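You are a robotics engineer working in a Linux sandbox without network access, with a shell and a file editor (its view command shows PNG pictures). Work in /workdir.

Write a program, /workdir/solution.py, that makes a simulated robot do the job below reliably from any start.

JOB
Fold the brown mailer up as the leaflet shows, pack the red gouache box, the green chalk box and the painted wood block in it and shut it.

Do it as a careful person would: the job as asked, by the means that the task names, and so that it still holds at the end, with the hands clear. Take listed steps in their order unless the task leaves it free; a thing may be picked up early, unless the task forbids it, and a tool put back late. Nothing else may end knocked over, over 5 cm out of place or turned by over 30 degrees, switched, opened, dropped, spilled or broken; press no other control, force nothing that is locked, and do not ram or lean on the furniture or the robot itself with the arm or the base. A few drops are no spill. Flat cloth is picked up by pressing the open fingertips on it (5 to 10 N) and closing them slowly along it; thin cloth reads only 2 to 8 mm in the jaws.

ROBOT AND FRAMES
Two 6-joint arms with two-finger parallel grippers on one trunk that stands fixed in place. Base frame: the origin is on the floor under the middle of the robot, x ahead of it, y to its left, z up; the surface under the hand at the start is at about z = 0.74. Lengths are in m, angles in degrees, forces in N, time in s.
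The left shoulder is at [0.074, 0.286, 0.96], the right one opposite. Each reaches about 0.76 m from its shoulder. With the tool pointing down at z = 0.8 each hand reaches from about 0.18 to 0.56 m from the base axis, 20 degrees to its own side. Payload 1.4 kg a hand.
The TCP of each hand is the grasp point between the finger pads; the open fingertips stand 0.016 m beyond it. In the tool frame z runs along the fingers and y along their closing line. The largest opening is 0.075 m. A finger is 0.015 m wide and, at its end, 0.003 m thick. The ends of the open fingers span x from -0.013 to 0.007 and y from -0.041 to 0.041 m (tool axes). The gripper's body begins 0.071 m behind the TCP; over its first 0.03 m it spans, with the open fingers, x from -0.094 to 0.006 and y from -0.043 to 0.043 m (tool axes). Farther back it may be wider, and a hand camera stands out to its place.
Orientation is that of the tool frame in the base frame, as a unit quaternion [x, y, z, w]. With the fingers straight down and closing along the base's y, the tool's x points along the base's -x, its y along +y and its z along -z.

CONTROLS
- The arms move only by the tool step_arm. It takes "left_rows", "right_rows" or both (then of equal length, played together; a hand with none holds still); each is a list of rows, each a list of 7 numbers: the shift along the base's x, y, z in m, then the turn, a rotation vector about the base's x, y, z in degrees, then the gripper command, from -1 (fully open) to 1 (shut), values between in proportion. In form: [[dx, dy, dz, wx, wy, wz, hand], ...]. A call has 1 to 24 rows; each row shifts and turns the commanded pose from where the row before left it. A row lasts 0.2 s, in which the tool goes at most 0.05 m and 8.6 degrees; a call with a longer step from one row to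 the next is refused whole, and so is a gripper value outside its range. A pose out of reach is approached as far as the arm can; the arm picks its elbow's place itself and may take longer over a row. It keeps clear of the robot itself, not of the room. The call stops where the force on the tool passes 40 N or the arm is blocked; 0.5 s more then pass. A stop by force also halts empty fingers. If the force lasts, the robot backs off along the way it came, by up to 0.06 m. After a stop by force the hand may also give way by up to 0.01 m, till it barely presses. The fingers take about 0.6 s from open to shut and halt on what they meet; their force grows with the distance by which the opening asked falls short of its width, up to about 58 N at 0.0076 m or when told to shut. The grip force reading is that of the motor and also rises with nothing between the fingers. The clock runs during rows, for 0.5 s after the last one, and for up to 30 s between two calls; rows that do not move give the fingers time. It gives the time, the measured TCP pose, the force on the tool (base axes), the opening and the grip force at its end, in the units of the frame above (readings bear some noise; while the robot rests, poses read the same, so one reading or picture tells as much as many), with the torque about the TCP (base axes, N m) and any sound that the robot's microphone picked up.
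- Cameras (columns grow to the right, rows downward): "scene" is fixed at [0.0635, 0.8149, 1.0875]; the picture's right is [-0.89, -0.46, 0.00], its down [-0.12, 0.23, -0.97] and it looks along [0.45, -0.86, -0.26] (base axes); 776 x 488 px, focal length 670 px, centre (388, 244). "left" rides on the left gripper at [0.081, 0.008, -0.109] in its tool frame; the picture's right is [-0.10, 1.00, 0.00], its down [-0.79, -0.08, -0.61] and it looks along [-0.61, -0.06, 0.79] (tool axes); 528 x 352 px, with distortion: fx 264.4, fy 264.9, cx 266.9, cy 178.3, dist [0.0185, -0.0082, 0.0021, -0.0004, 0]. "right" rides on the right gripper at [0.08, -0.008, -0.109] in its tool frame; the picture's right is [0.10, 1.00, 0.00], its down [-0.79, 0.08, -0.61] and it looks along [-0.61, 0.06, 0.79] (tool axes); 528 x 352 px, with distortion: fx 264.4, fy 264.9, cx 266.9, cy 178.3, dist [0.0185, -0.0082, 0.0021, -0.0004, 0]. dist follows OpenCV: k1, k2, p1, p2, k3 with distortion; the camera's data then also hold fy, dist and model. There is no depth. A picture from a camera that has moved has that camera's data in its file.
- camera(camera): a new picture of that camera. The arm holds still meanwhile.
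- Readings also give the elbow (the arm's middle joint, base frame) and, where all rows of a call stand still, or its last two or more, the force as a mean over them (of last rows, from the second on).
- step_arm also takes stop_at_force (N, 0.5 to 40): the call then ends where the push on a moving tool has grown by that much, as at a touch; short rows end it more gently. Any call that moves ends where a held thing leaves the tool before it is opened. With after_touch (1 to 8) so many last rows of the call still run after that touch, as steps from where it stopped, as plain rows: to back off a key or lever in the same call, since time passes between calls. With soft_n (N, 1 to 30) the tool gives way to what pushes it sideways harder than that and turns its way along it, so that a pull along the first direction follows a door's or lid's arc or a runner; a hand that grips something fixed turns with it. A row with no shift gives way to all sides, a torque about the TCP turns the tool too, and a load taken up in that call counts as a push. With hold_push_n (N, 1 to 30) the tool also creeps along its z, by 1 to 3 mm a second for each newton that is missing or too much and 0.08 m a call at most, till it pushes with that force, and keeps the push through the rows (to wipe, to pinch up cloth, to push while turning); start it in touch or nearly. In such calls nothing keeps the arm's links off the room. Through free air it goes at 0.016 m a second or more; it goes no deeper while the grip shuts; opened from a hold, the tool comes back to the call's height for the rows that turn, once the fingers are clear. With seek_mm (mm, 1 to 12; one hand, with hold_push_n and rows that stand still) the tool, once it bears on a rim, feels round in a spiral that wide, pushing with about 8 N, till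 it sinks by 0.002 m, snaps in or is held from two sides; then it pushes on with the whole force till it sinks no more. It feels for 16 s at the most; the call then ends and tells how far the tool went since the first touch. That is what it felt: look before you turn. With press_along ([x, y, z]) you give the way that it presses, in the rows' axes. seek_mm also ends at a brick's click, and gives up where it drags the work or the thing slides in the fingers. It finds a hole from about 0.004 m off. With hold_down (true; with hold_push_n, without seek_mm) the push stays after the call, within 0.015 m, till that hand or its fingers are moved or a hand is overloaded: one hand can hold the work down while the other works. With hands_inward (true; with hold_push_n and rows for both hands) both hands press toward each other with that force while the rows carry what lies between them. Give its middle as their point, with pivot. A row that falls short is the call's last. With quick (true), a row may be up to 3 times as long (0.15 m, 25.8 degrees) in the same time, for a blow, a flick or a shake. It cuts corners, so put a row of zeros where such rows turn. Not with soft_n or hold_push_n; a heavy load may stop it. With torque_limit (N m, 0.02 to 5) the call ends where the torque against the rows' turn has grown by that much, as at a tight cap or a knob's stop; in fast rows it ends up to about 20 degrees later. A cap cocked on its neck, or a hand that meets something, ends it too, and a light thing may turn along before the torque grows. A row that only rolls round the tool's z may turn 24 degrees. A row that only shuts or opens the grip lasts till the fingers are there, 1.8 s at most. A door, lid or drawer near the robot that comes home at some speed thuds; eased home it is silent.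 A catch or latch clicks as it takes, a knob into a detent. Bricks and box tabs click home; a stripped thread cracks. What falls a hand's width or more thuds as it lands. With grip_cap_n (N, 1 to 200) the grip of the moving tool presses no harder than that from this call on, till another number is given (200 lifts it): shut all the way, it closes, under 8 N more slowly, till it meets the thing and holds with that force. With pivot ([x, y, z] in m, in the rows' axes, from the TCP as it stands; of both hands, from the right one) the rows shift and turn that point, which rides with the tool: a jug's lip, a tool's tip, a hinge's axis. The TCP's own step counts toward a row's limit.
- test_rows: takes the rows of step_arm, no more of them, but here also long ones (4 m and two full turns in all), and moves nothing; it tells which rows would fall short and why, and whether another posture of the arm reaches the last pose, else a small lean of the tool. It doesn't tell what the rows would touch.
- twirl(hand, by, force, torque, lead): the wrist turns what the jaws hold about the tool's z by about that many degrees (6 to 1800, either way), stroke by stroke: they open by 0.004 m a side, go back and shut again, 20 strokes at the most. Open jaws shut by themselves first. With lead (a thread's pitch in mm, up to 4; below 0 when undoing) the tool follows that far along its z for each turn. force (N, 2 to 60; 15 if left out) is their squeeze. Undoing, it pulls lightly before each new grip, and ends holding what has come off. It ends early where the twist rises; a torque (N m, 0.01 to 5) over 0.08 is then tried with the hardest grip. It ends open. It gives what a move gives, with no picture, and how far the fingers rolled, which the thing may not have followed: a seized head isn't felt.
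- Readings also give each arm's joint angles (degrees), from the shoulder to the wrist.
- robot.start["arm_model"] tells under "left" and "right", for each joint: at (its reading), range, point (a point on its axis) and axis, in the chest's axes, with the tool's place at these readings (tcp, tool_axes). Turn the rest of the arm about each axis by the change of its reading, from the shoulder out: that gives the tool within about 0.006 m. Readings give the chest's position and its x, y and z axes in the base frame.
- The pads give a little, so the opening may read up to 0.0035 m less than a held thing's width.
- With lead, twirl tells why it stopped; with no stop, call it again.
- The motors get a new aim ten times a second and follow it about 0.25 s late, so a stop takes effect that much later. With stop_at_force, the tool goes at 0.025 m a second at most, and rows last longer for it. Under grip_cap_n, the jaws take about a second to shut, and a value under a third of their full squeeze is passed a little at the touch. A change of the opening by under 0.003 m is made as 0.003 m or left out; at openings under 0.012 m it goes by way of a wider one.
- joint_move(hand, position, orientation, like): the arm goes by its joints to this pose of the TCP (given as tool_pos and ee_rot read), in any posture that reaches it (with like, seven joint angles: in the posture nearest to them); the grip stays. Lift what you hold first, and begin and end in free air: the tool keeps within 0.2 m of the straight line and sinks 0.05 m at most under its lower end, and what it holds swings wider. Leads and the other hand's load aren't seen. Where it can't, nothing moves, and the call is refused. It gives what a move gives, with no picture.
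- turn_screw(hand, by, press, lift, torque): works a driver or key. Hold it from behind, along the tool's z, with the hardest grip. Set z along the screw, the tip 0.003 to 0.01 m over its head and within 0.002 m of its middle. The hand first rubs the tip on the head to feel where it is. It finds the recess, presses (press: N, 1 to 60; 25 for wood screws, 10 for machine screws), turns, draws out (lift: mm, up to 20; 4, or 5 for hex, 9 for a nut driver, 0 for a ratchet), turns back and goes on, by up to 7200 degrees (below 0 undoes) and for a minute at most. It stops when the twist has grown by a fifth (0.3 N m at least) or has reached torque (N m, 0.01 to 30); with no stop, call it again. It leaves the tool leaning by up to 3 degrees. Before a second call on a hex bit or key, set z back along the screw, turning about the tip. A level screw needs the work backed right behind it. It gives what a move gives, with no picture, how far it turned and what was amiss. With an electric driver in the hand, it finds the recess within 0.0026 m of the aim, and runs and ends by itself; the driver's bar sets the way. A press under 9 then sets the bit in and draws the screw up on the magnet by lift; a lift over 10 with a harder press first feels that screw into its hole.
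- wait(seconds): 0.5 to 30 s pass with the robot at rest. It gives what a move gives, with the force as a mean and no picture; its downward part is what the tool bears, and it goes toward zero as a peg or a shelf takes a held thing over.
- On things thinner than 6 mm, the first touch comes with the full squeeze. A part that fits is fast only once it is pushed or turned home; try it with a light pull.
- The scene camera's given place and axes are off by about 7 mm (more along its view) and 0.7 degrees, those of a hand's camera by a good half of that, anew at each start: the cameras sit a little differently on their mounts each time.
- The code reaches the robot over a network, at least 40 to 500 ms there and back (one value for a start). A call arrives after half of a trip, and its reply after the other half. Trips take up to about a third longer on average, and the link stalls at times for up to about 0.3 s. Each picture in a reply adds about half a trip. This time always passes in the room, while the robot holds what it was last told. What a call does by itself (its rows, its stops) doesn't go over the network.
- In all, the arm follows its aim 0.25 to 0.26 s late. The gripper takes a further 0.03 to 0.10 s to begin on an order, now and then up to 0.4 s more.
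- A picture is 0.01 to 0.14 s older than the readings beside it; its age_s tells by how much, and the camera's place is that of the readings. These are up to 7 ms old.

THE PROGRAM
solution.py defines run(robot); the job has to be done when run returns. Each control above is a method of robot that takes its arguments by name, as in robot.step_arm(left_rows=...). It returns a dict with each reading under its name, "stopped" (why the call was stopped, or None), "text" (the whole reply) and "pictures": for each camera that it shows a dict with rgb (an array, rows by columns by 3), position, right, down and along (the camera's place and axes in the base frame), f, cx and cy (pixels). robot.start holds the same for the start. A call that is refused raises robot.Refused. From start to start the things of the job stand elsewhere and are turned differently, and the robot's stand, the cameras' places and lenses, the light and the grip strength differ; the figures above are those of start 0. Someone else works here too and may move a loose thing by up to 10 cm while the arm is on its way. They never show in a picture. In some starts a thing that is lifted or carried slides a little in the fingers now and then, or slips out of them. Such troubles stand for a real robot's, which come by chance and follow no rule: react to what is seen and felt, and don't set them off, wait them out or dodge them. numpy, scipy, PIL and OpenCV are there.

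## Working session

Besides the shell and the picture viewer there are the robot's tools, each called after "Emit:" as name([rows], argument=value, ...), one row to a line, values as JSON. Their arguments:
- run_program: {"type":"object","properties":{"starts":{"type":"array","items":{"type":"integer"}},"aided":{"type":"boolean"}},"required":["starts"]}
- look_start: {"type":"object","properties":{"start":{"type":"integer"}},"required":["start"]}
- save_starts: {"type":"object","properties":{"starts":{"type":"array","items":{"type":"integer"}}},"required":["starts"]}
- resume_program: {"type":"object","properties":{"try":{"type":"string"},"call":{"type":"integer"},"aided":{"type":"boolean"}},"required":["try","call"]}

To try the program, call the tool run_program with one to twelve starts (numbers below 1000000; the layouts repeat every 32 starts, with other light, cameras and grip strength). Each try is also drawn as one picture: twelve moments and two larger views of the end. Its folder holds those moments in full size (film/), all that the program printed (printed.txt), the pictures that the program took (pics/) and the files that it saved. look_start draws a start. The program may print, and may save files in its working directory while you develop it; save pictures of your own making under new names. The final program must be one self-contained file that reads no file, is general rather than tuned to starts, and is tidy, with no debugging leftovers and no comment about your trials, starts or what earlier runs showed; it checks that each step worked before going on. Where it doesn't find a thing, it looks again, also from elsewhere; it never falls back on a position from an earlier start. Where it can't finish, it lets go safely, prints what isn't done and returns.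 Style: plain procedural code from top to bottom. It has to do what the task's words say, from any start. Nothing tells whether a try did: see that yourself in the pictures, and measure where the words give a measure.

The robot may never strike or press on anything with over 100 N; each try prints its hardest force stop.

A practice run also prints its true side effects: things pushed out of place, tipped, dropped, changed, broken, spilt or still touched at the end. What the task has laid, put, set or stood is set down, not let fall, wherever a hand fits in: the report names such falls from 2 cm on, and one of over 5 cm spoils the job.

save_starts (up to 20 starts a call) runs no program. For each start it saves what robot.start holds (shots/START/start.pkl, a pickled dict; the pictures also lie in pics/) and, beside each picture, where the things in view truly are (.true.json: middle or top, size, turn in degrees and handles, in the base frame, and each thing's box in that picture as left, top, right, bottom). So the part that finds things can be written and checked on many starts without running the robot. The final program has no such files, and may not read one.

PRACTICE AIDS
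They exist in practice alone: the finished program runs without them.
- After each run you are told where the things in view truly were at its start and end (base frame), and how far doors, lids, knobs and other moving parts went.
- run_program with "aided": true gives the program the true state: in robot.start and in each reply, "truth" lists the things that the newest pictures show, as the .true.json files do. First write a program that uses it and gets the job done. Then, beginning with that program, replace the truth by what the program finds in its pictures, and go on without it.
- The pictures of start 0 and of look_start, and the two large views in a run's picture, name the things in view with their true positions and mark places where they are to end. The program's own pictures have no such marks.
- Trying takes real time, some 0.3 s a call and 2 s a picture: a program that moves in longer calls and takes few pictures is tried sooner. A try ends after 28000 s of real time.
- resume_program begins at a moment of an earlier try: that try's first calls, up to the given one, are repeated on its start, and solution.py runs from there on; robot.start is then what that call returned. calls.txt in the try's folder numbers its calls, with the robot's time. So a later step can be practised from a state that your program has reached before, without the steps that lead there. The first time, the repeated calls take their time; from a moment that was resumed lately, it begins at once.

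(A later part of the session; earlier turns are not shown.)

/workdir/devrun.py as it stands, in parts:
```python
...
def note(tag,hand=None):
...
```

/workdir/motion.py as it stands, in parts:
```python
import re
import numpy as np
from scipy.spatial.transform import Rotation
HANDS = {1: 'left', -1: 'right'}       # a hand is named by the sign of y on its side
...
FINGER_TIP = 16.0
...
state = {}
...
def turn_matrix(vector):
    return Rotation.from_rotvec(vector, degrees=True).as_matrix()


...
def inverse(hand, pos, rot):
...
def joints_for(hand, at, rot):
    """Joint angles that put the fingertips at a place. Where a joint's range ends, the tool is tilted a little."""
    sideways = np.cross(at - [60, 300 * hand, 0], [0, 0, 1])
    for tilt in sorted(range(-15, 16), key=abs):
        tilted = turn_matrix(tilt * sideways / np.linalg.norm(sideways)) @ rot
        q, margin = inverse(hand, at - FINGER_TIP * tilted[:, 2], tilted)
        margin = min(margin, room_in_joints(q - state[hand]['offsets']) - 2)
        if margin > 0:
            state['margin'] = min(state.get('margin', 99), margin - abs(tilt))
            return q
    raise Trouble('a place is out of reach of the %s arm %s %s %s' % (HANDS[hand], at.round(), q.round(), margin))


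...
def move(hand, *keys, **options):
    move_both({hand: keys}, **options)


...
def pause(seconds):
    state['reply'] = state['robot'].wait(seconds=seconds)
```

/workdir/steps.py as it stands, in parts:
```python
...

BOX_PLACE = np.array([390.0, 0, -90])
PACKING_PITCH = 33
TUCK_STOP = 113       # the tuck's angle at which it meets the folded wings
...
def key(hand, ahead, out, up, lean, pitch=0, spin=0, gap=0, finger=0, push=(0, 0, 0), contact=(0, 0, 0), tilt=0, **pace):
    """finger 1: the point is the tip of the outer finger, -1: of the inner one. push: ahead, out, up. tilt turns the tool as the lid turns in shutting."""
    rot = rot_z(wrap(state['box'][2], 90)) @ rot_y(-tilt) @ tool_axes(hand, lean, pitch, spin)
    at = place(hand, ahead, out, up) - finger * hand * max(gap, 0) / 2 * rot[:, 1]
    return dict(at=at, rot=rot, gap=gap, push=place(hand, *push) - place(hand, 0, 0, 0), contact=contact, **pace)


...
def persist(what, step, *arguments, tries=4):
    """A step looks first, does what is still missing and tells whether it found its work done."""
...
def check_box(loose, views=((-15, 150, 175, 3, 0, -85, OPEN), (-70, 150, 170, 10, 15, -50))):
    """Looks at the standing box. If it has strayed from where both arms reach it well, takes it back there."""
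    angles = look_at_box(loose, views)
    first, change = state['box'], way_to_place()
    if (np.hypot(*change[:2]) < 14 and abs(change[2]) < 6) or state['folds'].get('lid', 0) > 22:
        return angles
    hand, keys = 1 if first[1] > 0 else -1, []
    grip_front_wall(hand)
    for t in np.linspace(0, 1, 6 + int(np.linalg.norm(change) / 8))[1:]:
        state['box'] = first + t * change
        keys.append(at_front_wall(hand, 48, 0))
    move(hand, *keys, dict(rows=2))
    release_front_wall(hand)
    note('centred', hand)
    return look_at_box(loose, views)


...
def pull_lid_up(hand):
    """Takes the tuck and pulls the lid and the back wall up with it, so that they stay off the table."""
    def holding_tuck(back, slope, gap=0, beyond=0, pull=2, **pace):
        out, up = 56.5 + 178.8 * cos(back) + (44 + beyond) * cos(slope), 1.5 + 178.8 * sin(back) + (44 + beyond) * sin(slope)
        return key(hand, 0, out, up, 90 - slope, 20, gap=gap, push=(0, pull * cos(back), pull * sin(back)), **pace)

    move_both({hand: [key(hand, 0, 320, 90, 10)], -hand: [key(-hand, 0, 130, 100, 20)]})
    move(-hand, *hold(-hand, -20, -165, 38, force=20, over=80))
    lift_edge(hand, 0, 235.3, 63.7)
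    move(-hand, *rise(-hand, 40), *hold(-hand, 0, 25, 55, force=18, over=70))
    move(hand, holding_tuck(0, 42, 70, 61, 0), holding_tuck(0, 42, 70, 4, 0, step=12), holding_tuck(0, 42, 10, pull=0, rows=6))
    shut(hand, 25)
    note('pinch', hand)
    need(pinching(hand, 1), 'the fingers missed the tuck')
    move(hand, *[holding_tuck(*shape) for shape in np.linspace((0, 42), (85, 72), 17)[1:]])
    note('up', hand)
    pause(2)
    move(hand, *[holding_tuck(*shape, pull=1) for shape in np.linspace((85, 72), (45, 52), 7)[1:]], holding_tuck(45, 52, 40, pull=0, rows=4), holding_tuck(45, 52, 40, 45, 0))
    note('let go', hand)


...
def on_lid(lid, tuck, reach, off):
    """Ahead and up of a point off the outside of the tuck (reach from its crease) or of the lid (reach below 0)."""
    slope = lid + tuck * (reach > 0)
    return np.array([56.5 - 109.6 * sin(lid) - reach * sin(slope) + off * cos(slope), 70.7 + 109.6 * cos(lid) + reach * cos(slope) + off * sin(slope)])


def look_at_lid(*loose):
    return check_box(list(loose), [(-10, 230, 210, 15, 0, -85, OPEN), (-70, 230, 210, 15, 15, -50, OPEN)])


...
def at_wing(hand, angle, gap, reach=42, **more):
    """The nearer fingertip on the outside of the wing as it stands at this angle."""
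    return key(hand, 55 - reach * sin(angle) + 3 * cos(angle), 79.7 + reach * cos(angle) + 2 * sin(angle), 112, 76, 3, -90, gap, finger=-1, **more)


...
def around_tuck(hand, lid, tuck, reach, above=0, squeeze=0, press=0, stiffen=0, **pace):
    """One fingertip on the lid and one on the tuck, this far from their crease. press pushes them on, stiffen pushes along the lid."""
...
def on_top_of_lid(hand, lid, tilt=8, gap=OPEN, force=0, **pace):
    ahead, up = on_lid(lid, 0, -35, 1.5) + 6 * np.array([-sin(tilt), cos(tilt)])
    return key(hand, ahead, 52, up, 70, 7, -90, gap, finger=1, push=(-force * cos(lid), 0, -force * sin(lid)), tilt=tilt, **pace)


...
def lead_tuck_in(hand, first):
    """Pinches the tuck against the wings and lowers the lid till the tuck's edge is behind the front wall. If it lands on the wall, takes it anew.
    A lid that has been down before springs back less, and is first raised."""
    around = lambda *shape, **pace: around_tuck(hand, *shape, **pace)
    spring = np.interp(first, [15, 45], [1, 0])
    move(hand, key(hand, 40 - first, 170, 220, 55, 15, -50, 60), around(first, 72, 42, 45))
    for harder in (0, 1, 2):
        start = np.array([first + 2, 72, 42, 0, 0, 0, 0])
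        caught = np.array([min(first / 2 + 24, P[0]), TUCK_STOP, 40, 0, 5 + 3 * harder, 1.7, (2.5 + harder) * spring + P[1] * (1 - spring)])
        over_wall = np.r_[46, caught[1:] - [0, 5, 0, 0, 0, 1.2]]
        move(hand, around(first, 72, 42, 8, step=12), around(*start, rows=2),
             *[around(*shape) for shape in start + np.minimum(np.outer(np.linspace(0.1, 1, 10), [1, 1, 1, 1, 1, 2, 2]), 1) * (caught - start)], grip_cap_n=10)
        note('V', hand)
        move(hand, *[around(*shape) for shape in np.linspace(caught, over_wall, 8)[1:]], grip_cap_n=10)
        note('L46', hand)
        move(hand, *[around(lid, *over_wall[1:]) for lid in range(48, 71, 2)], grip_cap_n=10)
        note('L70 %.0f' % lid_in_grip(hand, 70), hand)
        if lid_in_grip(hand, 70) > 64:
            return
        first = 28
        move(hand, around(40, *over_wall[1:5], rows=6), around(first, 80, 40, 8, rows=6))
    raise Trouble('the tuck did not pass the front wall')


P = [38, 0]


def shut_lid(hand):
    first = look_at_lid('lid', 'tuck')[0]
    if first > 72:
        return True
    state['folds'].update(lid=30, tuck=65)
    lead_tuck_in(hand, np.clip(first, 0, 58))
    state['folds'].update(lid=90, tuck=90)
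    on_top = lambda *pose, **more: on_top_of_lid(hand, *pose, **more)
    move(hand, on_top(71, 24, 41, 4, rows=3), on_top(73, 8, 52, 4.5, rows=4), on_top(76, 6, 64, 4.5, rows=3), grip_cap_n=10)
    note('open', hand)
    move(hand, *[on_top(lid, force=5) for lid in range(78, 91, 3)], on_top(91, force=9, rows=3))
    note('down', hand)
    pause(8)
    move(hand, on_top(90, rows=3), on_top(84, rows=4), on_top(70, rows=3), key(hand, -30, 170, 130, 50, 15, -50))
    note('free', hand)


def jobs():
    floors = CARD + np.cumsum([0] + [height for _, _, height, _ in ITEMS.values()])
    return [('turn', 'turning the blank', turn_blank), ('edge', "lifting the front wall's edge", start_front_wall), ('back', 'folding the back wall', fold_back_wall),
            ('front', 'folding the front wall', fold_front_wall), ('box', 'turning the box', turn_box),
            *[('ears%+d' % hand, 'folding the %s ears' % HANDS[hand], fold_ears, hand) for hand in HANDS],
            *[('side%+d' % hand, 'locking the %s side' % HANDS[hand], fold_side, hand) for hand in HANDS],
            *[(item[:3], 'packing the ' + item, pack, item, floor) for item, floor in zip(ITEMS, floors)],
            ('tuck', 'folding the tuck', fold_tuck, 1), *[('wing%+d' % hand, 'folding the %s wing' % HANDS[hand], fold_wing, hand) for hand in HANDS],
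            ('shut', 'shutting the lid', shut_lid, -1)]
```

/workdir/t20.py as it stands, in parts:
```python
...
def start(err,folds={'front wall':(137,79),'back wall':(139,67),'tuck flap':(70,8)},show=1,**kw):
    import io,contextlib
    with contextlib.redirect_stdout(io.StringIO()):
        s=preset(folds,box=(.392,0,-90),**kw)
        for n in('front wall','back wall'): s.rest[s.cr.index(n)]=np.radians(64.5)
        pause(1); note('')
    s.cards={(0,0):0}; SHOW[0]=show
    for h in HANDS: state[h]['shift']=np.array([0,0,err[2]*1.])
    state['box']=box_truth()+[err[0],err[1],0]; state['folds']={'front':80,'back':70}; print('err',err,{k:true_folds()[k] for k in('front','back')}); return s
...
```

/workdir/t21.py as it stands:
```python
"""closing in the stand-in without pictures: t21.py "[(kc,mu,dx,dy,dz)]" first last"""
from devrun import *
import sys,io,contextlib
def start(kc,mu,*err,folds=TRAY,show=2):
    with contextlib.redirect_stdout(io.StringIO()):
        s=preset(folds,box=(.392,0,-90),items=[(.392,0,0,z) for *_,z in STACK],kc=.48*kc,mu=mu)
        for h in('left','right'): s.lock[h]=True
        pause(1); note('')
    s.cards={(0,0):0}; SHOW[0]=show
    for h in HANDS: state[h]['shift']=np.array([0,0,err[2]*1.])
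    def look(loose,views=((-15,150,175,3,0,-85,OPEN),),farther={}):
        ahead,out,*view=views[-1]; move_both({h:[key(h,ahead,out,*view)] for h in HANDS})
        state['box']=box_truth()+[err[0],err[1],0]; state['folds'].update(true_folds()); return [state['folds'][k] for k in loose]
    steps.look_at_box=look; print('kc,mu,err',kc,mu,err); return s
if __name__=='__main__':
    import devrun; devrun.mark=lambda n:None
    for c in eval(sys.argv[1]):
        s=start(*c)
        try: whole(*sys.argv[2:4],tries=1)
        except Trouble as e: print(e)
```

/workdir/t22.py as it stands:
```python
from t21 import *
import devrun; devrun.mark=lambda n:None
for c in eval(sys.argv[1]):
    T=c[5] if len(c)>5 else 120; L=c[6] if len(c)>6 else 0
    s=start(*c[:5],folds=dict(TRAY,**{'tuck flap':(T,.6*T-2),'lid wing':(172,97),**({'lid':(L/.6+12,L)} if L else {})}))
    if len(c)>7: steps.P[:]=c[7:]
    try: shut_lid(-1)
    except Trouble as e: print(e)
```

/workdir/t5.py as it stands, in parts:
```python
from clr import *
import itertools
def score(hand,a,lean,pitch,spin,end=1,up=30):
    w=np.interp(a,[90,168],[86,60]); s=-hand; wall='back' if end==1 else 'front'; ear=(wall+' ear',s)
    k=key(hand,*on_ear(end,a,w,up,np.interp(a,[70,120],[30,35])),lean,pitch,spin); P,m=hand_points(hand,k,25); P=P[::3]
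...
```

```bash
cd /workdir; python3 - <<'E'
s=open('steps.py').read()
def rep(a,b):
    global s
    assert s.count(a)==1,a
    s=s.replace(a,b)
rep("""takes it anew.
    A lid that has been down before springs back less, and is first raised.\"\"\"""",'takes it anew."""')
rep("    spring = np.interp(first, [15, 45], [1, 0])\n","")
rep("""        start = np.array([first + 2, 72, 42, 0, 0, 0, 0])
        caught = np.array([min(first / 2 + 24, P[0]), TUCK_STOP, 40, 0, 5 + 3 * harder, 1.7, (2.5 + harder) * spring + P[1] * (1 - spring)])
        over_wall = np.r_[46, caught[1:] - [0, 5, 0, 0, 0, 1.2]]
""","""        start, caught = np.array([first + 2, 72, 42, 0, 0, 0, 0]), np.array([first / 2 + 24, TUCK_STOP, 40, 0, 5 + 3 * harder, 1.7, 2.5 + harder])
        over_wall = caught + [22 - first / 2, 0, -5, 0, 0, 0, -1.2]
""")
rep("P = [38, 0]\n",'''def raise_lid(hand, lid, tuck):
    """A fingertip under the tuck bends a lid that has been down back up, so that it springs against the fingers again."""
    def under(angle, out=45, off=-4, **pace):
        ahead, up = on_lid(angle, tuck, 42, off)
        return key(hand, ahead, out, up, 70, 10, -90, tilt=angle / 3 - 10, **pace)

    move(hand, under(lid, 170, -16), under(lid, off=-16, step=20), *map(under, np.linspace(lid, -8, 12)))
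    pause(4)
    note('raised', hand)
    move(hand, *[under(angle, off=-12) for angle in range(0, 31, 10)], under(30, 170, -12))
''')
rep("""    first = look_at_lid('lid', 'tuck')[0]
    if first > 72:
        return True
    state['folds'].update(lid=30, tuck=65)
    lead_tuck_in(hand, np.clip(first, 0, 58))
""","""    lid, tuck = look_at_lid('lid', 'tuck')
    if lid > 78:
        return True
    state['folds'].update(lid=30, tuck=65)
    if lid > 36:
        raise_lid(hand, lid, min(tuck, 75))
        return False
    lead_tuck_in(hand, max(lid, 0))
""")
rep("    pause(2)\n    note('pinch', hand)\n    move(hand, at_wing","    pause(1)\n    note('pinch', hand)\n    move(hand, at_wing")
rep("BOX_PLACE = np.array([390.0, 0, -90])","BOX_PLACE = np.array([386.0, 0, -90])")
rep("np.hypot(*change[:2]) < 14 and abs(change[2]) < 6","np.hypot(*change[:2]) < 13 and abs(change[2]) < 5")
open('steps.py','w').write(s)
s=open('t22.py').read()
s=s.replace("    if len(c)>7: steps.P[:]=c[7:]\n    try: shut_lid(-1)","    try: persist('shut',shut_lid,-1,tries=3)")
open('t22.py','w').write(s)
E
W=150 ./par t22.py "[(1,.5,0,0,0,120,52)]" "[(1,.5,3,0,2,120,60)]"
cat > t25.py <<'E'
"""kinematic margins of the closing keys for boxes off their place"""
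from devrun import *
for h in HANDS: state[h]=dict(offsets=np.zeros(6))
def m(h,k):
    state['margin']=99
    try: joints_for(h,k['at'],k['rot'])
    except Trouble: return -99
    return round(state['margin'])
for dx,dy,dw in [(0,0,0),(13,0,0),(13,0,5),(13,0,-5),(0,13,5),(0,13,-5),(0,-13,5),(0,-13,-5),(-13,0,5),(-13,0,-5)]:
    state['box']=BOX_PLACE+[dx,dy,dw]
    print((dx,dy,dw),[m(1,k) for k in [at_wing(1,-25,0,105),at_wing(1,-50,0,55),at_wing(1,-35,0),at_wing(1,0,0),at_wing(1,85,66),at_wing(1,168,13,27),key(1,20,170,130,70,8,-80,60)]],
      [m(-1,k) for k in [around_tuck(-1,0,72,42,45),around_tuck(-1,2,72,42),around_tuck(-1,46,113,35),around_tuck(-1,70,113,35),on_top_of_lid(-1,71,24,41),on_top_of_lid(-1,90),key(-1,55,170,159,72,3,-90),key(-1,55,68,125,72,3,-90)]])
E
python3 t25.py
```

```text
kc,mu,err 1 0.5 (0, 0, 0)
  8  18 raised r e(0,0,1) w0 F(0,0,0) g0 B=85 Lid=48 box(-5,26,-11)  {rf1|T 3} <>
 13  34 raised r e(0,1,1) w0 F(0,0,0) g0 box(-2,27,-11) margin-2  {rf-1|T 4} <>
 18  49 raised r e(1,1,0) w0 F(0,0,0) g0 box(3,27,-11) margin-10  {rcamera|platform 44 rf1|T 4} <>
 23  65 raised r e(-1,1,5) w2 F(0,0,0) g0 Lid=51 box(0,0,0) margin-1  {rcamera|platform 244 rf1|platform 106 rbody|platform 134} <>
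shut
kc,mu,err 1 0.5 (3, 0, 2)
  8  18 raised r e(0,1,1) w0 F(0,0,0) g0 B=85 Lid=54 box(-3,24,-8)  {rf1|T 4} <>
 13  34 raised r e(0,1,1) w0 F(0,0,0) g0 box(-2,26,-9) margin3  {} <>
 18  49 raised r e(1,1,1) w0 F(0,0,0) g0 box(3,25,-9) margin-8  {rf1|T 2 rf-1|T 2} <>
 23  65 raised r e(1,0,0) w0 F(0,0,0) g0 box(-3,0,0) margin-6  {rcamera|platform 285} <>
shut
(0, 0, 0) [10, 11, 11, 11, 13, 17, 16] [11, 14, 25, 1, 16, 18, 14, 19]
(13, 0, 0) [10, 11, 11, 11, 13, 16, 16] [5, 14, 28, 2, 18, 21, 14, 19]
(13, 0, 5) [10, 13, 13, 13, 17, 20, 18] [-99, 6, 25, 8, 23, 25, 9, 16]
(13, 0, -5) [3, 10, 10, 10, 11, 13, 16] [14, 14, 24, -1, 12, 17, 14, 22]
(0, 13, 5) [10, 12, 12, 12, 15, 19, 17] [-6, 14, 27, 4, 20, 23, 14, 17]
(0, 13, -5) [-99, 10, 10, 10, 10, 12, 16] [14, 15, 22, -1, 9, 16, 15, 24]
(0, -13, 5) [10, 14, 15, 14, 18, 22, 19] [-99, 6, 24, 7, 19, 22, 3, 15]
(0, -13, -5) [8, 10, 10, 10, 12, 14, 16] [13, 14, 20, -2, 9, 13, 14, 21]
(-13, 0, 5) [10, 13, 13, 13, 17, 21, 18] [-6, 14, 26, 1, 17, 19, 8, 16]
(-13, 0, -5) [2, 10, 10, 10, 11, 14, 16] [14, 14, 18, -2, 6, 12, 14, 22]
```

```bash
cd /workdir; python3 - <<'E'
s=open('motion.py').read()
old=s[s.index("    sideways = np.cross"):s.index("        q, margin = inverse(hand, at - FINGER_TIP * tilted")]
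new='''    outward = (at - [60, 300 * hand, 0]) * [1, 1, 0]
    outward /= np.linalg.norm(outward)
    for axis, tilt in itertools.product([np.cross(outward, [0, 0, 1]), np.array([0, 0, 1]), outward], sorted(range(-15, 16), key=abs)):
        tilted = turn_matrix(tilt * axis) @ rot
'''
s=s.replace(old,new).replace("import re\n","import itertools\nimport re\n")
open('motion.py','w').write(s)
s=open('steps.py').read()
def rep(a,b):
    global s
    assert s.count(a)==1,a
    s=s.replace(a,b)
rep("def under(angle, out=45, off=-4, **pace):","def under(angle, out=58, off=-8, **pace):")
rep("key(hand, ahead, out, up, 70, 10, -90, tilt=angle / 3 - 10, **pace)","key(hand, ahead, out, up, 80, 22, **pace)")
rep("under(lid, 170, -16), under(lid, off=-16, step=20)","under(lid, 170, -22), under(lid, off=-22, step=20)")
rep("under(angle, off=-12) for angle in range(0, 31, 10)], under(30, 170, -12))","under(angle, off=-20) for angle in range(0, 31, 10)], under(30, 170, -20))")
open('steps.py','w').write(s)
E
python3 t25.py; W=150 ./par t22.py "[(1,.5,0,0,0,120,52)]" "[(1,.5,3,0,2,120,60)]"
```

```text
(0, 0, 0) [10, 11, 11, 11, 13, 17, 16] [11, 14, 25, 1, 16, 18, 14, 19]
(13, 0, 0) [10, 11, 11, 11, 13, 16, 16] [5, 14, 28, 2, 18, 21, 14, 19]
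(13, 0, 5) [10, 13, 13, 13, 17, 20, 18] [1, 6, 25, 8, 23, 25, 9, 16]
(13, 0, -5) [3, 10, 10, 10, 11, 13, 16] [14, 14, 24, -1, 12, 17, 14, 22]
(0, 13, 5) [10, 12, 12, 12, 15, 19, 17] [-6, 14, 27, 4, 20, 23, 14, 17]
(0, 13, -5) [1, 10, 10, 10, 10, 12, 16] [14, 15, 22, -1, 9, 16, 15, 24]
(0, -13, 5) [10, 14, 15, 14, 18, 22, 19] [-3, 6, 24, 7, 19, 22, 3, 15]
(0, -13, -5) [8, 10, 10, 10, 12, 14, 16] [13, 14, 20, -2, 9, 13, 14, 21]
(-13, 0, 5) [10, 13, 13, 13, 17, 21, 18] [-6, 14, 26, 1, 17, 19, 8, 16]
(-13, 0, -5) [2, 10, 10, 10, 11, 14, 16] [14, 14, 18, -2, 6, 12, 14, 22]
kc,mu,err 1 0.5 (0, 0, 0)
  8  18 raised r e(0,1,-1) w0 F(0,0,0) g0 B=85 Lid=36 T=58 box(36,-14,22) tilt11 margin-2  {} <>
 13  36 raised r e(-1,0,-2) w0 F(0,0,-1) g0 box(39,-9,23) tilt11  {} <>
 18  53 raised r e(0,0,-1) w1 F(0,0,-1) g0 box(43,-5,24) tilt12 margin5  {} <>
 23  70 raised r e(0,0,-2) w1 F(0,0,-1) g0 box(43,-2,24) tilt12 margin5  {} <>
shut
kc,mu,err 1 0.5 (3, 0, 2)
  8  18 raised r e(0,1,-1) w0 F(0,0,0) g0 B=85 Lid=43 T=61 box(37,-13,24) tilt15 margin-3  {} <>
 13  36 raised r e(-1,1,-2) w0 F(0,0,0) g0 T=57 box(31,-11,20) tilt15 margin-1  {} <>
 18  53 raised r e(-1,0,-1) w0 F(0,0,0) g0 tilt15 margin0  {} <>
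 23  71 raised r e(-1,0,-2) w0 F(0,0,-1) g0 box(32,-10,20) tilt15 margin1  {} <>
shut
```

```bash
cd /workdir; python3 - <<'E'
s=open('steps.py').read()
old=s[s.index("def raise_lid"):s.index("def jobs")]
new='''def shut_lid(hand):
    lid = look_at_lid('lid', 'tuck')[0]
    if lid > 78:
        return True
    on_top = lambda *pose, **more: on_top_of_lid(hand, *pose, **more)
    if lid < 42:
        state['folds'].update(lid=30, tuck=65)
        lead_tuck_in(hand, max(lid, 0))
        move(hand, on_top(71, 24, 41, 4, rows=3), on_top(73, 8, 52, 4.5, rows=4), on_top(76, 6, 64, 4.5, rows=3), grip_cap_n=10)
        note('open', hand)
    else:
        move(hand, key(hand, -30, 170, 190, 50, 15, -50, OPEN), on_top(lid - 15), on_top(76, force=3, step=6))
    state['folds'].update(lid=90, tuck=90)
    move(hand, *[on_top(lid, force=5) for lid in range(78, 91, 3)], on_top(91, force=9, rows=3))
    note('down', hand)
    pause(8)
    move(hand, on_top(90, rows=3), on_top(84, rows=4), on_top(70, rows=3), key(hand, -30, 170, 130, 50, 15, -50))
    note('free', hand)


'''
open('steps.py','w').write(s.replace(old,new))
E
./drys 13 18 | grep -v WRONG; cat solution.py
```

```text
--- 13: MARK shut call 407 real 238
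227 460 centred l e(-1,2,-1) w1 F(0,0,0) g15 F=85 box(9,-2,0)  {lf1|F 9 lf-1|F 9} <>
288 577 centred r e(1,2,1) w1 F(0,0,0) g15 F=85 box(1,-2,0)  {rf1|F 7 rf-1|F 9} <>
326 661 centred r e(1,2,1) w1 F(0,0,0) g15 F=85 box(2,-1,0)  {rf1|F 7 rf-1|F 9} <>
381 765 centred l e(-1,2,-1) w1 F(0,0,0) g15 F=85 box(6,1,1)  {lf1|F 9 lf-1|F 9} <>
416 818 end    F=84 B=91 Lid=90 T=89 rbe=90 rfe=90 rO=90 rt=90 rI=90 rW=104 lbe=90 lfe=90 lO=90 lt=90 lI=90 lW=104 box(-2,-1,-1)  {} <>
--- 18: MARK shut call 447 real 270
264 515 centred r e(0,2,0) w0 F(0,0,0) g15 F=85 box(7,2,1)  {rf1|F 8 rf-1|F 9} <>
339 666 centred r e(0,2,0) w0 F(0,0,0) g15 F=85 box(4,0,0)  {rf1|F 10 rf-1|F 9} <>
389 769 centred l e(0,1,1) w0 F(0,0,0) g15 F=85 box(4,2,0)  {lf1|F 9 lf-1|F 10} <>
456 883 end    F=85 B=91 Lid=90 T=90 rbe=90 rfe=90 rO=90 rt=90 rI=90 rW=104 lbe=90 lfe=90 lO=90 lt=90 lI=90 lW=104 box(-1,2,0)  {} <>
import sys; sys.path.insert(0,'/workdir')
from devrun import *
def run(robot): guarded(robot,lambda:whole(tries=3))
```

Emit:
run_program(starts=[12,13,14,16,17,18,19,20,21,22,23,24], aided=true)

```text
start 12: the program ran to its end; ended at 929 s after 436 calls; force stops 0; side effects: none; picture: runs/062_start12/film.png
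truly, at the start (base frame, m): brown mailer middle [0.461, 0.027, 0.741], turned -96.0 degrees; red gouache box middle [0.418, -0.347, 0.748], turned 174.0 degrees; brown mailer inside top [0.465, 0.027, 0.743], turned -96.0 degrees; green chalk box middle [0.578, -0.342, 0.748], turned 33.0 degrees; painted wood block middle [0.526, 0.372, 0.748], turned -101.0 degrees; brown mailer left front ear middle [0.384, 0.149, 0.741], turned to -0.0 degrees (shut 90.0, open 0.0); brown mailer front wall middle [0.371, 0.037, 0.741], turned to 0.0 degrees (shut 90.0, open 0.0); brown mailer left outer wall middle [0.475, 0.152, 0.741], turned to -0.0 degrees (shut 90.0, open 0.0); brown mailer left wall top middle [0.479, 0.19, 0.741], turned to 0.0 degrees (shut 90.0, open 0.0); brown mailer right front ear middle [0.36, -0.075, 0.741], turned to -0.0 degrees (shut 90.0, open 0.0); brown mailer left inner wall middle [0.483, 0.227, 0.741], turned to 0.0 degrees (shut 90.0, open 0.0); brown mailer left back ear middle [0.563, 0.13, 0.741], turned to 0.0 degrees (shut 90.0, open 0.0); brown mailer right outer wall middle [0.448, -0.098, 0.741], turned to -0.0 degrees (shut 90.0, open 0.0); brown mailer back wall middle [0.552, 0.017, 0.741], turned to -0.0 degrees (shut 90.0, open 0.0); brown mailer right wall top middle [0.444, -0.135, 0.741], turned to 0.0 degrees (shut 90.0, open 0.0); brown mailer right back ear middle [0.539, -0.094, 0.741], turned to 0.0 degrees (shut 90.0, open 0.0)
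truly, at the end (base frame, m): brown mailer right wall top middle [0.385, -0.088, 0.811], turned to 90.3 degrees (shut 90.0, open 0.0); brown mailer left wall top middle [0.404, 0.086, 0.811], turned to 86.2 degrees (shut 90.0, open 0.0); brown mailer right outer wall middle [0.384, -0.091, 0.776], turned to 89.6 degrees (shut 90.0, open 0.0); brown mailer left front ear middle [0.373, 0.09, 0.775], turned to 89.5 degrees (shut 90.0, open 0.0); brown mailer right inner wall middle [0.385, -0.084, 0.777], turned to 89.1 degrees (shut 90.0, open 0.0); brown mailer left outer wall middle [0.405, 0.09, 0.776], turned to 89.6 degrees (shut 90.0, open 0.0); brown mailer right lid wing middle [0.388, -0.076, 0.783], turned to 97.7 degrees (shut 90.0, open 0.0); brown mailer left inner wall middle [0.404, 0.083, 0.777], turned to 93.2 degrees (shut 90.0, open 0.0); brown mailer left lid wing middle [0.405, 0.075, 0.783], turned to 97.6 degrees (shut 90.0, open 0.0); brown mailer lid middle [0.395, -0.001, 0.808], turned to 91.3 degrees (shut 90.0, open 0.0); brown mailer front wall middle [0.338, 0.006, 0.776], turned to 89.3 degrees (shut 90.0, open 0.0); brown mailer back wall middle [0.45, -0.007, 0.776], turned to 91.1 degrees (shut 90.0, open 0.0)
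truly, parts that move: brown mailer left front ear turns from 90 (shut) to 0 (open) degrees: -0 at the start, -6.2 to 172 on the way, 89.5 at the end; brown mailer front wall turns from 90 (shut) to 0 (open) degrees: 0 at the start, 0 to 138.1 on the way, 89.3 at the end; brown mailer left outer wall turns from 90 (shut) to 0 (open) degrees: -0 at the start, -0.1 to 92.6 on the way, 89.6 at the end; brown mailer left wall top turns from 90 (shut) to 0 (open) degrees: 0 at the start, -1.6 to 87.5 on the way, 86.2 at the end; brown mailer right front ear turns from 90 (shut) to 0 (open) degrees: -0 at the start, -6.2 to 172 on the way, 89.5 at the end; brown mailer left inner wall turns from 90 (shut) to 0 (open) degrees: 0 at the start, 0 to 134.6 on the way, 93.2 at the end; brown mailer left back ear turns from 90 (shut) to 0 (open) degrees: 0 at the start, -14.4 to 156.7 on the way, 89.5 at the end; brown mailer right outer wall turns from 90 (shut) to 0 (open) degrees: -0 at the start, -0.1 to 90.4 on the way, 89.6 at the end

start 13: the program ran to its end; ended at 969 s after 420 calls; force stops 0; side effects: none; picture: runs/062_start13/film.png
truly, at the start (base frame, m): brown mailer middle [0.433, 0.188, 0.741], turned -134.0 degrees; red gouache box middle [0.363, -0.204, 0.748], turned -156.0 degrees; brown mailer inside top [0.436, 0.185, 0.743], turned -134.0 degrees; green chalk box middle [0.493, -0.181, 0.748], turned -143.0 degrees; painted wood block middle [0.387, 0.497, 0.748], turned 135.0 degrees; brown mailer front wall middle [0.368, 0.252, 0.741], turned to 0.0 degrees (shut 90.0, open 0.0); brown mailer right front ear middle [0.29, 0.17, 0.741], turned to -0.0 degrees (shut 90.0, open 0.0); brown mailer right inner wall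 middle [0.293, 0.045, 0.741], turned to 0.0 degrees (shut 90.0, open 0.0); brown mailer right wall top middle [0.319, 0.071, 0.741], turned to 0.0 degrees (shut 90.0, open 0.0); brown mailer right outer wall middle [0.345, 0.098, 0.741], turned to -0.0 degrees (shut 90.0, open 0.0); brown mailer left front ear middle [0.448, 0.331, 0.741], turned to -0.0 degrees (shut 90.0, open 0.0); brown mailer right back ear middle [0.418, 0.045, 0.741], turned to 0.0 degrees (shut 90.0, open 0.0); brown mailer left outer wall middle [0.521, 0.278, 0.741], turned to -0.0 degrees (shut 90.0, open 0.0); brown mailer right lid wing middle [0.488, -0.013, 0.741], turned to 0.0 degrees (shut 90.0, open 0.0); brown mailer back wall middle [0.498, 0.124, 0.741], turned to -0.0 degrees (shut 90.0, open 0.0); brown mailer left wall top middle [0.548, 0.305, 0.741], turned to 0.0 degrees (shut 90.0, open 0.0)
truly, at the end (base frame, m): brown mailer middle [0.389, 0.008, 0.741], turned -98.0 degrees; red gouache box middle [0.39, 0.002, 0.751], turned 174.0 degrees; brown mailer inside top [0.393, 0.008, 0.743], turned -98.0 degrees; green chalk box middle [0.392, 0.001, 0.768], turned 172.0 degrees; painted wood block middle [0.382, 0.005, 0.784], turned 172.0 degrees; brown mailer right lid wing middle [0.43, -0.104, 0.865], turned to -0.5 degrees (shut 90.0, open 0.0); brown mailer left lid wing middle [0.46, 0.104, 0.865], turned to 1.1 degrees (shut 90.0, open 0.0); brown mailer tuck flap middle [0.423, 0.003, 0.941], turned to 47.0 degrees (shut 90.0, open 0.0); brown mailer right wall top middle [0.376, -0.079, 0.81], turned to 93.8 degrees (shut 90.0, open 0.0); brown mailer left wall top middle [0.402, 0.095, 0.811], turned to 85.9 degrees (shut 90.0, open 0.0); brown mailer right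 outer wall middle [0.376, -0.082, 0.776], turned to 89.6 degrees (shut 90.0, open 0.0); brown mailer lid middle [0.445, 0.0, 0.865], turned to -0.3 degrees (shut 90.0, open 0.0); brown mailer right inner wall middle [0.377, -0.075, 0.776], turned to 85.6 degrees (shut 90.0, open 0.0); brown mailer left outer wall middle [0.402, 0.098, 0.776], turned to 89.6 degrees (shut 90.0, open 0.0); brown mailer left inner wall middle [0.401, 0.091, 0.777], turned to 93.4 degrees (shut 90.0, open 0.0); brown mailer back wall middle [0.445, 0.0, 0.776], turned to 90.1 degrees (shut 90.0, open 0.0)
truly, parts that move: brown mailer front wall turns from 90 (shut) to 0 (open) degrees: 0 at the start, 0 to 137.9 on the way, 90.1 at the end; brown mailer right front ear turns from 90 (shut) to 0 (open) degrees: -0 at the start, -5.9 to 172 on the way, 89.5 at the end; brown mailer right inner wall turns from 90 (shut) to 0 (open) degrees: 0 at the start, 0 to 105.4 on the way, 85.6 at the end; brown mailer right wall top turns from 90 (shut) to 0 (open) degrees: 0 at the start, -1.7 to 99 on the way, 93.8 at the end; brown mailer right outer wall turns from 90 (shut) to 0 (open) degrees: -0 at the start, -0 to 90.4 on the way, 89.6 at the end; brown mailer left front ear turns from 90 (shut) to 0 (open) degrees: -0 at the start, -5.9 to 170 on the way, 89.5 at the end; brown mailer right back ear turns from 90 (shut) to 0 (open) degrees: 0 at the start, -12 to 146.9 on the way, 89.5 at the end; brown mailer left outer wall turns from 90 (shut) to 0 (open) degrees: -0 at the start, -0 to 93.2 on the way, 89.6 at the end

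start 14: the program ran to its end; ended at 874 s after 409 calls; force stops 0; side effects: none; picture: runs/062_start14/film.png
truly, at the start (base frame, m): brown mailer middle [0.456, 0.041, 0.741], turned -37.0 degrees; red gouache box middle [0.382, -0.271, 0.748], turned -152.0 degrees; brown mailer inside top [0.458, 0.045, 0.743], turned -37.0 degrees; green chalk box middle [0.575, -0.212, 0.748], turned 53.0 degrees; painted wood block middle [0.49, 0.429, 0.748], turned -61.0 degrees; brown mailer left front ear middle [0.312, 0.039, 0.741], turned to -0.0 degrees (shut 90.0, open 0.0); brown mailer left inner wall middle [0.296, 0.163, 0.741], turned to 0.0 degrees (shut 90.0, open 0.0); brown mailer left wall top middle [0.326, 0.141, 0.741], turned to 0.0 degrees (shut 90.0, open 0.0); brown mailer left outer wall middle [0.356, 0.118, 0.741], turned to -0.0 degrees (shut 90.0, open 0.0); brown mailer front wall middle [0.401, -0.031, 0.741], turned to 0.0 degrees (shut 90.0, open 0.0); brown mailer left back ear middle [0.421, 0.181, 0.741], turned to 0.0 degrees (shut 90.0, open 0.0); brown mailer right front ear middle [0.491, -0.098, 0.741], turned to -0.0 degrees (shut 90.0, open 0.0); brown mailer back wall middle [0.511, 0.114, 0.741], turned to -0.0 degrees (shut 90.0, open 0.0); brown mailer left lid wing middle [0.482, 0.249, 0.741], turned to 0.0 degrees (shut 90.0, open 0.0); brown mailer right outer wall middle [0.555, -0.035, 0.741], turned to -0.0 degrees (shut 90.0, open 0.0); brown mailer lid middle [0.565, 0.185, 0.741], turned to -0.0 degrees (shut 90.0, open 0.0)
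truly, at the end (base frame, m): brown mailer middle [0.38, 0.003, 0.741], turned -91.0 degrees; red gouache box middle [0.384, 0.002, 0.751], turned 180.0 degrees; brown mailer inside top [0.384, 0.003, 0.743], turned -91.0 degrees; green chalk box middle [0.386, 0.002, 0.768], turned 0.0 degrees; painted wood block middle [0.49, 0.429, 0.748], turned -61.0 degrees; brown mailer left lid wing middle [0.438, 0.108, 0.865], turned to -1.4 degrees (shut 90.0, open 0.0); brown mailer right lid wing middle [0.435, -0.102, 0.865], turned to 0.6 degrees (shut 90.0, open 0.0); brown mailer left wall top middle [0.381, 0.091, 0.811], turned to 86.3 degrees (shut 90.0, open 0.0); brown mailer right wall top middle [0.379, -0.084, 0.81], turned to 93.2 degrees (shut 90.0, open 0.0); brown mailer left outer wall middle [0.381, 0.094, 0.776], turned to 89.6 degrees (shut 90.0, open 0.0); brown mailer left inner wall middle [0.381, 0.087, 0.777], turned to 93.1 degrees (shut 90.0, open 0.0); brown mailer right outer wall middle [0.379, -0.088, 0.776], turned to 89.6 degrees (shut 90.0, open 0.0); brown mailer left back ear middle [0.412, 0.091, 0.774], turned to 89.5 degrees (shut 90.0, open 0.0); brown mailer right inner wall middle [0.379, -0.081, 0.776], turned to 86.2 degrees (shut 90.0, open 0.0); brown mailer tuck flap middle [0.436, 0.003, 0.951], turned to 3.8 degrees (shut 90.0, open 0.0); brown mailer lid middle [0.436, 0.003, 0.865], turned to -1.2 degrees (shut 90.0, open 0.0)
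truly, parts that move: brown mailer left front ear turns from 90 (shut) to 0 (open) degrees: -0 at the start, -4 to 170.2 on the way, 89.5 at the end; brown mailer left inner wall turns from 90 (shut) to 0 (open) degrees: 0 at the start, 0 to 132.9 on the way, 93.1 at the end; brown mailer left wall top turns from 90 (shut) to 0 (open) degrees: 0 at the start, -1.5 to 87.4 on the way, 86.3 at the end; brown mailer left outer wall turns from 90 (shut) to 0 (open) degrees: -0 at the start, -0.1 to 92.4 on the way, 89.6 at the end; brown mailer front wall turns from 90 (shut) to 0 (open) degrees: 0 at the start, 0 to 136.8 on the way, 90.5 at the end; brown mailer left back ear turns from 90 (shut) to 0 (open) degrees: 0 at the start, -13 to 155.8 on the way, 89.5 at the end; brown mailer right front ear turns from 90 (shut) to 0 (open) degrees: -0 at the start, -4 to 169.1 on the way, 89.5 at the end; brown mailer back wall turns from 90 (shut) to 0 (open) degrees: -0 at the start, -0 to 141.3 on the way, 90.4 at the end

start 16: the program ran to its end; ended at 941 s after 433 calls; force stops 0; side effects: none; picture: runs/062_start16/film.png
truly, at the start (base frame, m): brown mailer middle [0.368, 0.065, 0.741], turned -55.0 degrees; red gouache box middle [0.315, -0.229, 0.748], turned -128.0 degrees; brown mailer inside top [0.371, 0.067, 0.743], turned -55.0 degrees; green chalk box middle [0.434, -0.251, 0.748], turned -171.0 degrees; painted wood block middle [0.351, 0.447, 0.748], turned 16.0 degrees; brown mailer right front ear middle [0.36, -0.079, 0.741], turned to -0.0 degrees (shut 90.0, open 0.0); brown mailer front wall middle [0.294, 0.013, 0.741], turned to 0.0 degrees (shut 90.0, open 0.0); brown mailer left back ear middle [0.377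, 0.209, 0.741], turned to 0.0 degrees (shut 90.0, open 0.0); brown mailer left outer wall middle [0.296, 0.167, 0.741], turned to -0.0 degrees (shut 90.0, open 0.0); brown mailer right outer wall middle [0.44, -0.038, 0.741], turned to -0.0 degrees (shut 90.0, open 0.0); brown mailer left wall top middle [0.274, 0.198, 0.741], turned to 0.0 degrees (shut 90.0, open 0.0); brown mailer right wall top middle [0.462, -0.069, 0.741], turned to 0.0 degrees (shut 90.0, open 0.0); brown mailer left inner wall middle [0.253, 0.229, 0.741], turned to 0.0 degrees (shut 90.0, open 0.0); brown mailer left lid wing middle [0.455, 0.255, 0.741], turned to 0.0 degrees (shut 90.0, open 0.0); brown mailer right inner wall middle [0.484, -0.099, 0.741], turned to 0.0 degrees (shut 90.0, open 0.0); brown mailer back wall middle [0.443, 0.117, 0.741], turned to -0.0 degrees (shut 90.0, open 0.0)
truly, at the end (base frame, m): brown mailer middle [0.389, 0.001, 0.741], turned -90.0 degrees; red gouache box middle [0.396, -0.001, 0.751], turned -179.0 degrees; brown mailer inside top [0.393, 0.001, 0.743], turned -90.0 degrees; green chalk box middle [0.395, -0.001, 0.768], turned 180.0 degrees; painted wood block middle [0.351, 0.447, 0.748], turned 16.0 degrees; brown mailer left lid wing middle [0.448, 0.106, 0.865], turned to -1.4 degrees (shut 90.0, open 0.0); brown mailer right lid wing middle [0.447, -0.104, 0.865], turned to 1.4 degrees (shut 90.0, open 0.0); brown mailer right wall top middle [0.389, -0.087, 0.81], turned to 94.3 degrees (shut 90.0, open 0.0); brown mailer left wall top middle [0.389, 0.088, 0.81], turned to 93.4 degrees (shut 90.0, open 0.0); brown mailer right front ear middle [0.358, -0.087, 0.775], turned to 89.5 degrees (shut 90.0, open 0.0); brown mailer right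 outer wall middle [0.389, -0.09, 0.776], turned to 89.6 degrees (shut 90.0, open 0.0); brown mailer left outer wall middle [0.389, 0.092, 0.776], turned to 89.6 degrees (shut 90.0, open 0.0); brown mailer left front ear middle [0.357, 0.088, 0.775], turned to 89.8 degrees (shut 90.0, open 0.0); brown mailer right inner wall middle [0.389, -0.083, 0.776], turned to 85.1 degrees (shut 90.0, open 0.0); brown mailer left inner wall middle [0.389, 0.085, 0.776], turned to 86.0 degrees (shut 90.0, open 0.0); brown mailer left back ear middle [0.42, 0.088, 0.775], turned to 89.8 degrees (shut 90.0, open 0.0)
truly, parts that move: brown mailer right front ear turns from 90 (shut) to 0 (open) degrees: -0 at the start, -4.1 to 171.4 on the way, 89.5 at the end; brown mailer front wall turns from 90 (shut) to 0 (open) degrees: 0 at the start, 0 to 136.8 on the way, 89.6 at the end; brown mailer left back ear turns from 90 (shut) to 0 (open) degrees: 0 at the start, -0.8 to 161.5 on the way, 89.8 at the end; brown mailer left outer wall turns from 90 (shut) to 0 (open) degrees: -0 at the start, -0 to 93.4 on the way, 89.6 at the end; brown mailer right outer wall turns from 90 (shut) to 0 (open) degrees: -0 at the start, -0 to 90.4 on the way, 89.6 at the end; brown mailer left wall top turns from 90 (shut) to 0 (open) degrees: 0 at the start, -1.5 to 94 on the way, 93.4 at the end; brown mailer right wall top turns from 90 (shut) to 0 (open) degrees: 0 at the start, -1.5 to 99.3 on the way, 94.3 at the end; brown mailer left inner wall turns from 90 (shut) to 0 (open) degrees: 0 at the start, 0 to 132.3 on the way, 86 at the end

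start 17: the program ran to its end; ended at 899 s after 435 calls; force stops 0; side effects: none; picture: runs/062_start17/film.png
truly, at the start (base frame, m): brown mailer middle [0.397, 0.11, 0.741], turned -23.0 degrees; red gouache box middle [0.337, -0.212, 0.748], turned 77.0 degrees; brown mailer inside top [0.398, 0.114, 0.743], turned -23.0 degrees; green chalk box middle [0.421, -0.168, 0.748], turned 123.0 degrees; painted wood block middle [0.332, 0.448, 0.748], turned -81.0 degrees; brown mailer left back ear middle [0.327, 0.236, 0.741], turned to 0.0 degrees (shut 90.0, open 0.0); brown mailer left outer wall middle [0.281, 0.158, 0.741], turned to -0.0 degrees (shut 90.0, open 0.0); brown mailer back wall middle [0.432, 0.194, 0.741], turned to -0.0 degrees (shut 90.0, open 0.0); brown mailer left wall top middle [0.246, 0.173, 0.741], turned to 0.0 degrees (shut 90.0, open 0.0); brown mailer front wall middle [0.362, 0.026, 0.741], turned to 0.0 degrees (shut 90.0, open 0.0); brown mailer left lid wing middle [0.369, 0.317, 0.741], turned to 0.0 degrees (shut 90.0, open 0.0); brown mailer left inner wall middle [0.212, 0.187, 0.741], turned to 0.0 degrees (shut 90.0, open 0.0); brown mailer lid middle [0.466, 0.277, 0.741], turned to -0.0 degrees (shut 90.0, open 0.0); brown mailer left front ear middle [0.258, 0.07, 0.741], turned to -0.0 degrees (shut 90.0, open 0.0); brown mailer right front ear middle [0.466, -0.016, 0.741], turned to -0.0 degrees (shut 90.0, open 0.0); brown mailer right back ear middle [0.535, 0.15, 0.741], turned to 0.0 degrees (shut 90.0, open 0.0)
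truly, at the end (base frame, m): brown mailer right wall top middle [0.388, -0.087, 0.81], turned to 93.0 degrees (shut 90.0, open 0.0); brown mailer left wall top middle [0.4, 0.088, 0.81], turned to 93.3 degrees (shut 90.0, open 0.0); brown mailer left front ear middle [0.369, 0.09, 0.775], turned to 89.5 degrees (shut 90.0, open 0.0); brown mailer right outer wall middle [0.388, -0.09, 0.776], turned to 89.6 degrees (shut 90.0, open 0.0); brown mailer left outer wall middle [0.401, 0.091, 0.776], turned to 89.6 degrees (shut 90.0, open 0.0); brown mailer left inner wall middle [0.4, 0.084, 0.776], turned to 86.1 degrees (shut 90.0, open 0.0); brown mailer right lid wing middle [0.391, -0.076, 0.783], turned to 97.4 degrees (shut 90.0, open 0.0); brown mailer left lid wing middle [0.401, 0.077, 0.783], turned to 97.1 degrees (shut 90.0, open 0.0); yellow cloth middle [0.577, -0.425, 0.761], its own corners [[0.519, -0.4, 0.741], [0.549, -0.51, 0.741], [0.608, -0.515, 0.741], [0.672, -0.313, 0.741]], 27% lying open; brown mailer lid middle [0.395, 0.001, 0.808], turned to 91.5 degrees (shut 90.0, open 0.0); brown mailer front wall middle [0.338, 0.005, 0.776], turned to 89.4 degrees (shut 90.0, open 0.0); brown mailer back wall middle [0.45, -0.003, 0.776], turned to 90.9 degrees (shut 90.0, open 0.0)
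truly, parts that move: brown mailer left back ear turns from 90 (shut) to 0 (open) degrees: 0 at the start, -11.5 to 157.9 on the way, 89.5 at the end; brown mailer left outer wall turns from 90 (shut) to 0 (open) degrees: -0 at the start, -0 to 93.4 on the way, 89.6 at the end; brown mailer back wall turns from 90 (shut) to 0 (open) degrees: -0 at the start, -0 to 140.6 on the way, 90.9 at the end; brown mailer left wall top turns from 90 (shut) to 0 (open) degrees: 0 at the start, -1.2 to 94.1 on the way, 93.3 at the end; brown mailer front wall turns from 90 (shut) to 0 (open) degrees: 0 at the start, 0 to 136.5 on the way, 89.4 at the end; brown mailer left lid wing turns from 90 (shut) to 0 (open) degrees: 0 at the start, -1.1 to 172 on the way, 97.1 at the end; brown mailer left inner wall turns from 90 (shut) to 0 (open) degrees: 0 at the start, 0 to 131.1 on the way, 86.1 at the end; brown mailer lid turns from 90 (shut) to 0 (open) degrees: -0 at the start, -1.5 to 91.5 on the way, 91.5 at the end

start 18: the program ran to its end; ended at 747 s after 326 calls; force stops 0; side effects: none; picture: runs/062_start18/film.png
truly, at the start (base frame, m): brown mailer middle [0.299, 0.093, 0.741], turned -104.0 degrees; red gouache box middle [0.241, -0.254, 0.748], turned -80.0 degrees; brown mailer inside top [0.303, 0.092, 0.743], turned -104.0 degrees; green chalk box middle [0.439, -0.213, 0.748], turned 93.0 degrees; painted wood block middle [0.315, 0.423, 0.748], turned 130.0 degrees; brown mailer left outer wall middle [0.33, 0.215, 0.741], turned to -0.0 degrees (shut 90.0, open 0.0); brown mailer left wall top middle [0.339, 0.252, 0.741], turned to 0.0 degrees (shut 90.0, open 0.0); brown mailer left back ear middle [0.414, 0.18, 0.741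], turned to 0.0 degrees (shut 90.0, open 0.0); brown mailer left inner wall middle [0.349, 0.288, 0.741], turned to 0.0 degrees (shut 90.0, open 0.0); brown mailer right wall top middle [0.259, -0.065, 0.741], turned to 0.0 degrees (shut 90.0, open 0.0); brown mailer right outer wall middle [0.268, -0.028, 0.741], turned to -0.0 degrees (shut 90.0, open 0.0); brown mailer right inner wall middle [0.25, -0.101, 0.741], turned to 0.0 degrees (shut 90.0, open 0.0); brown mailer left front ear middle [0.24, 0.224, 0.741], turned to -0.0 degrees (shut 90.0, open 0.0); brown mailer right back ear middle [0.358, -0.038, 0.741], turned to 0.0 degrees (shut 90.0, open 0.0); brown mailer back wall middle [0.388, 0.071, 0.741], turned to -0.0 degrees (shut 90.0, open 0.0); brown mailer right front ear middle [0.185, 0.006, 0.741], turned to -0.0 degrees (shut 90.0, open 0.0)
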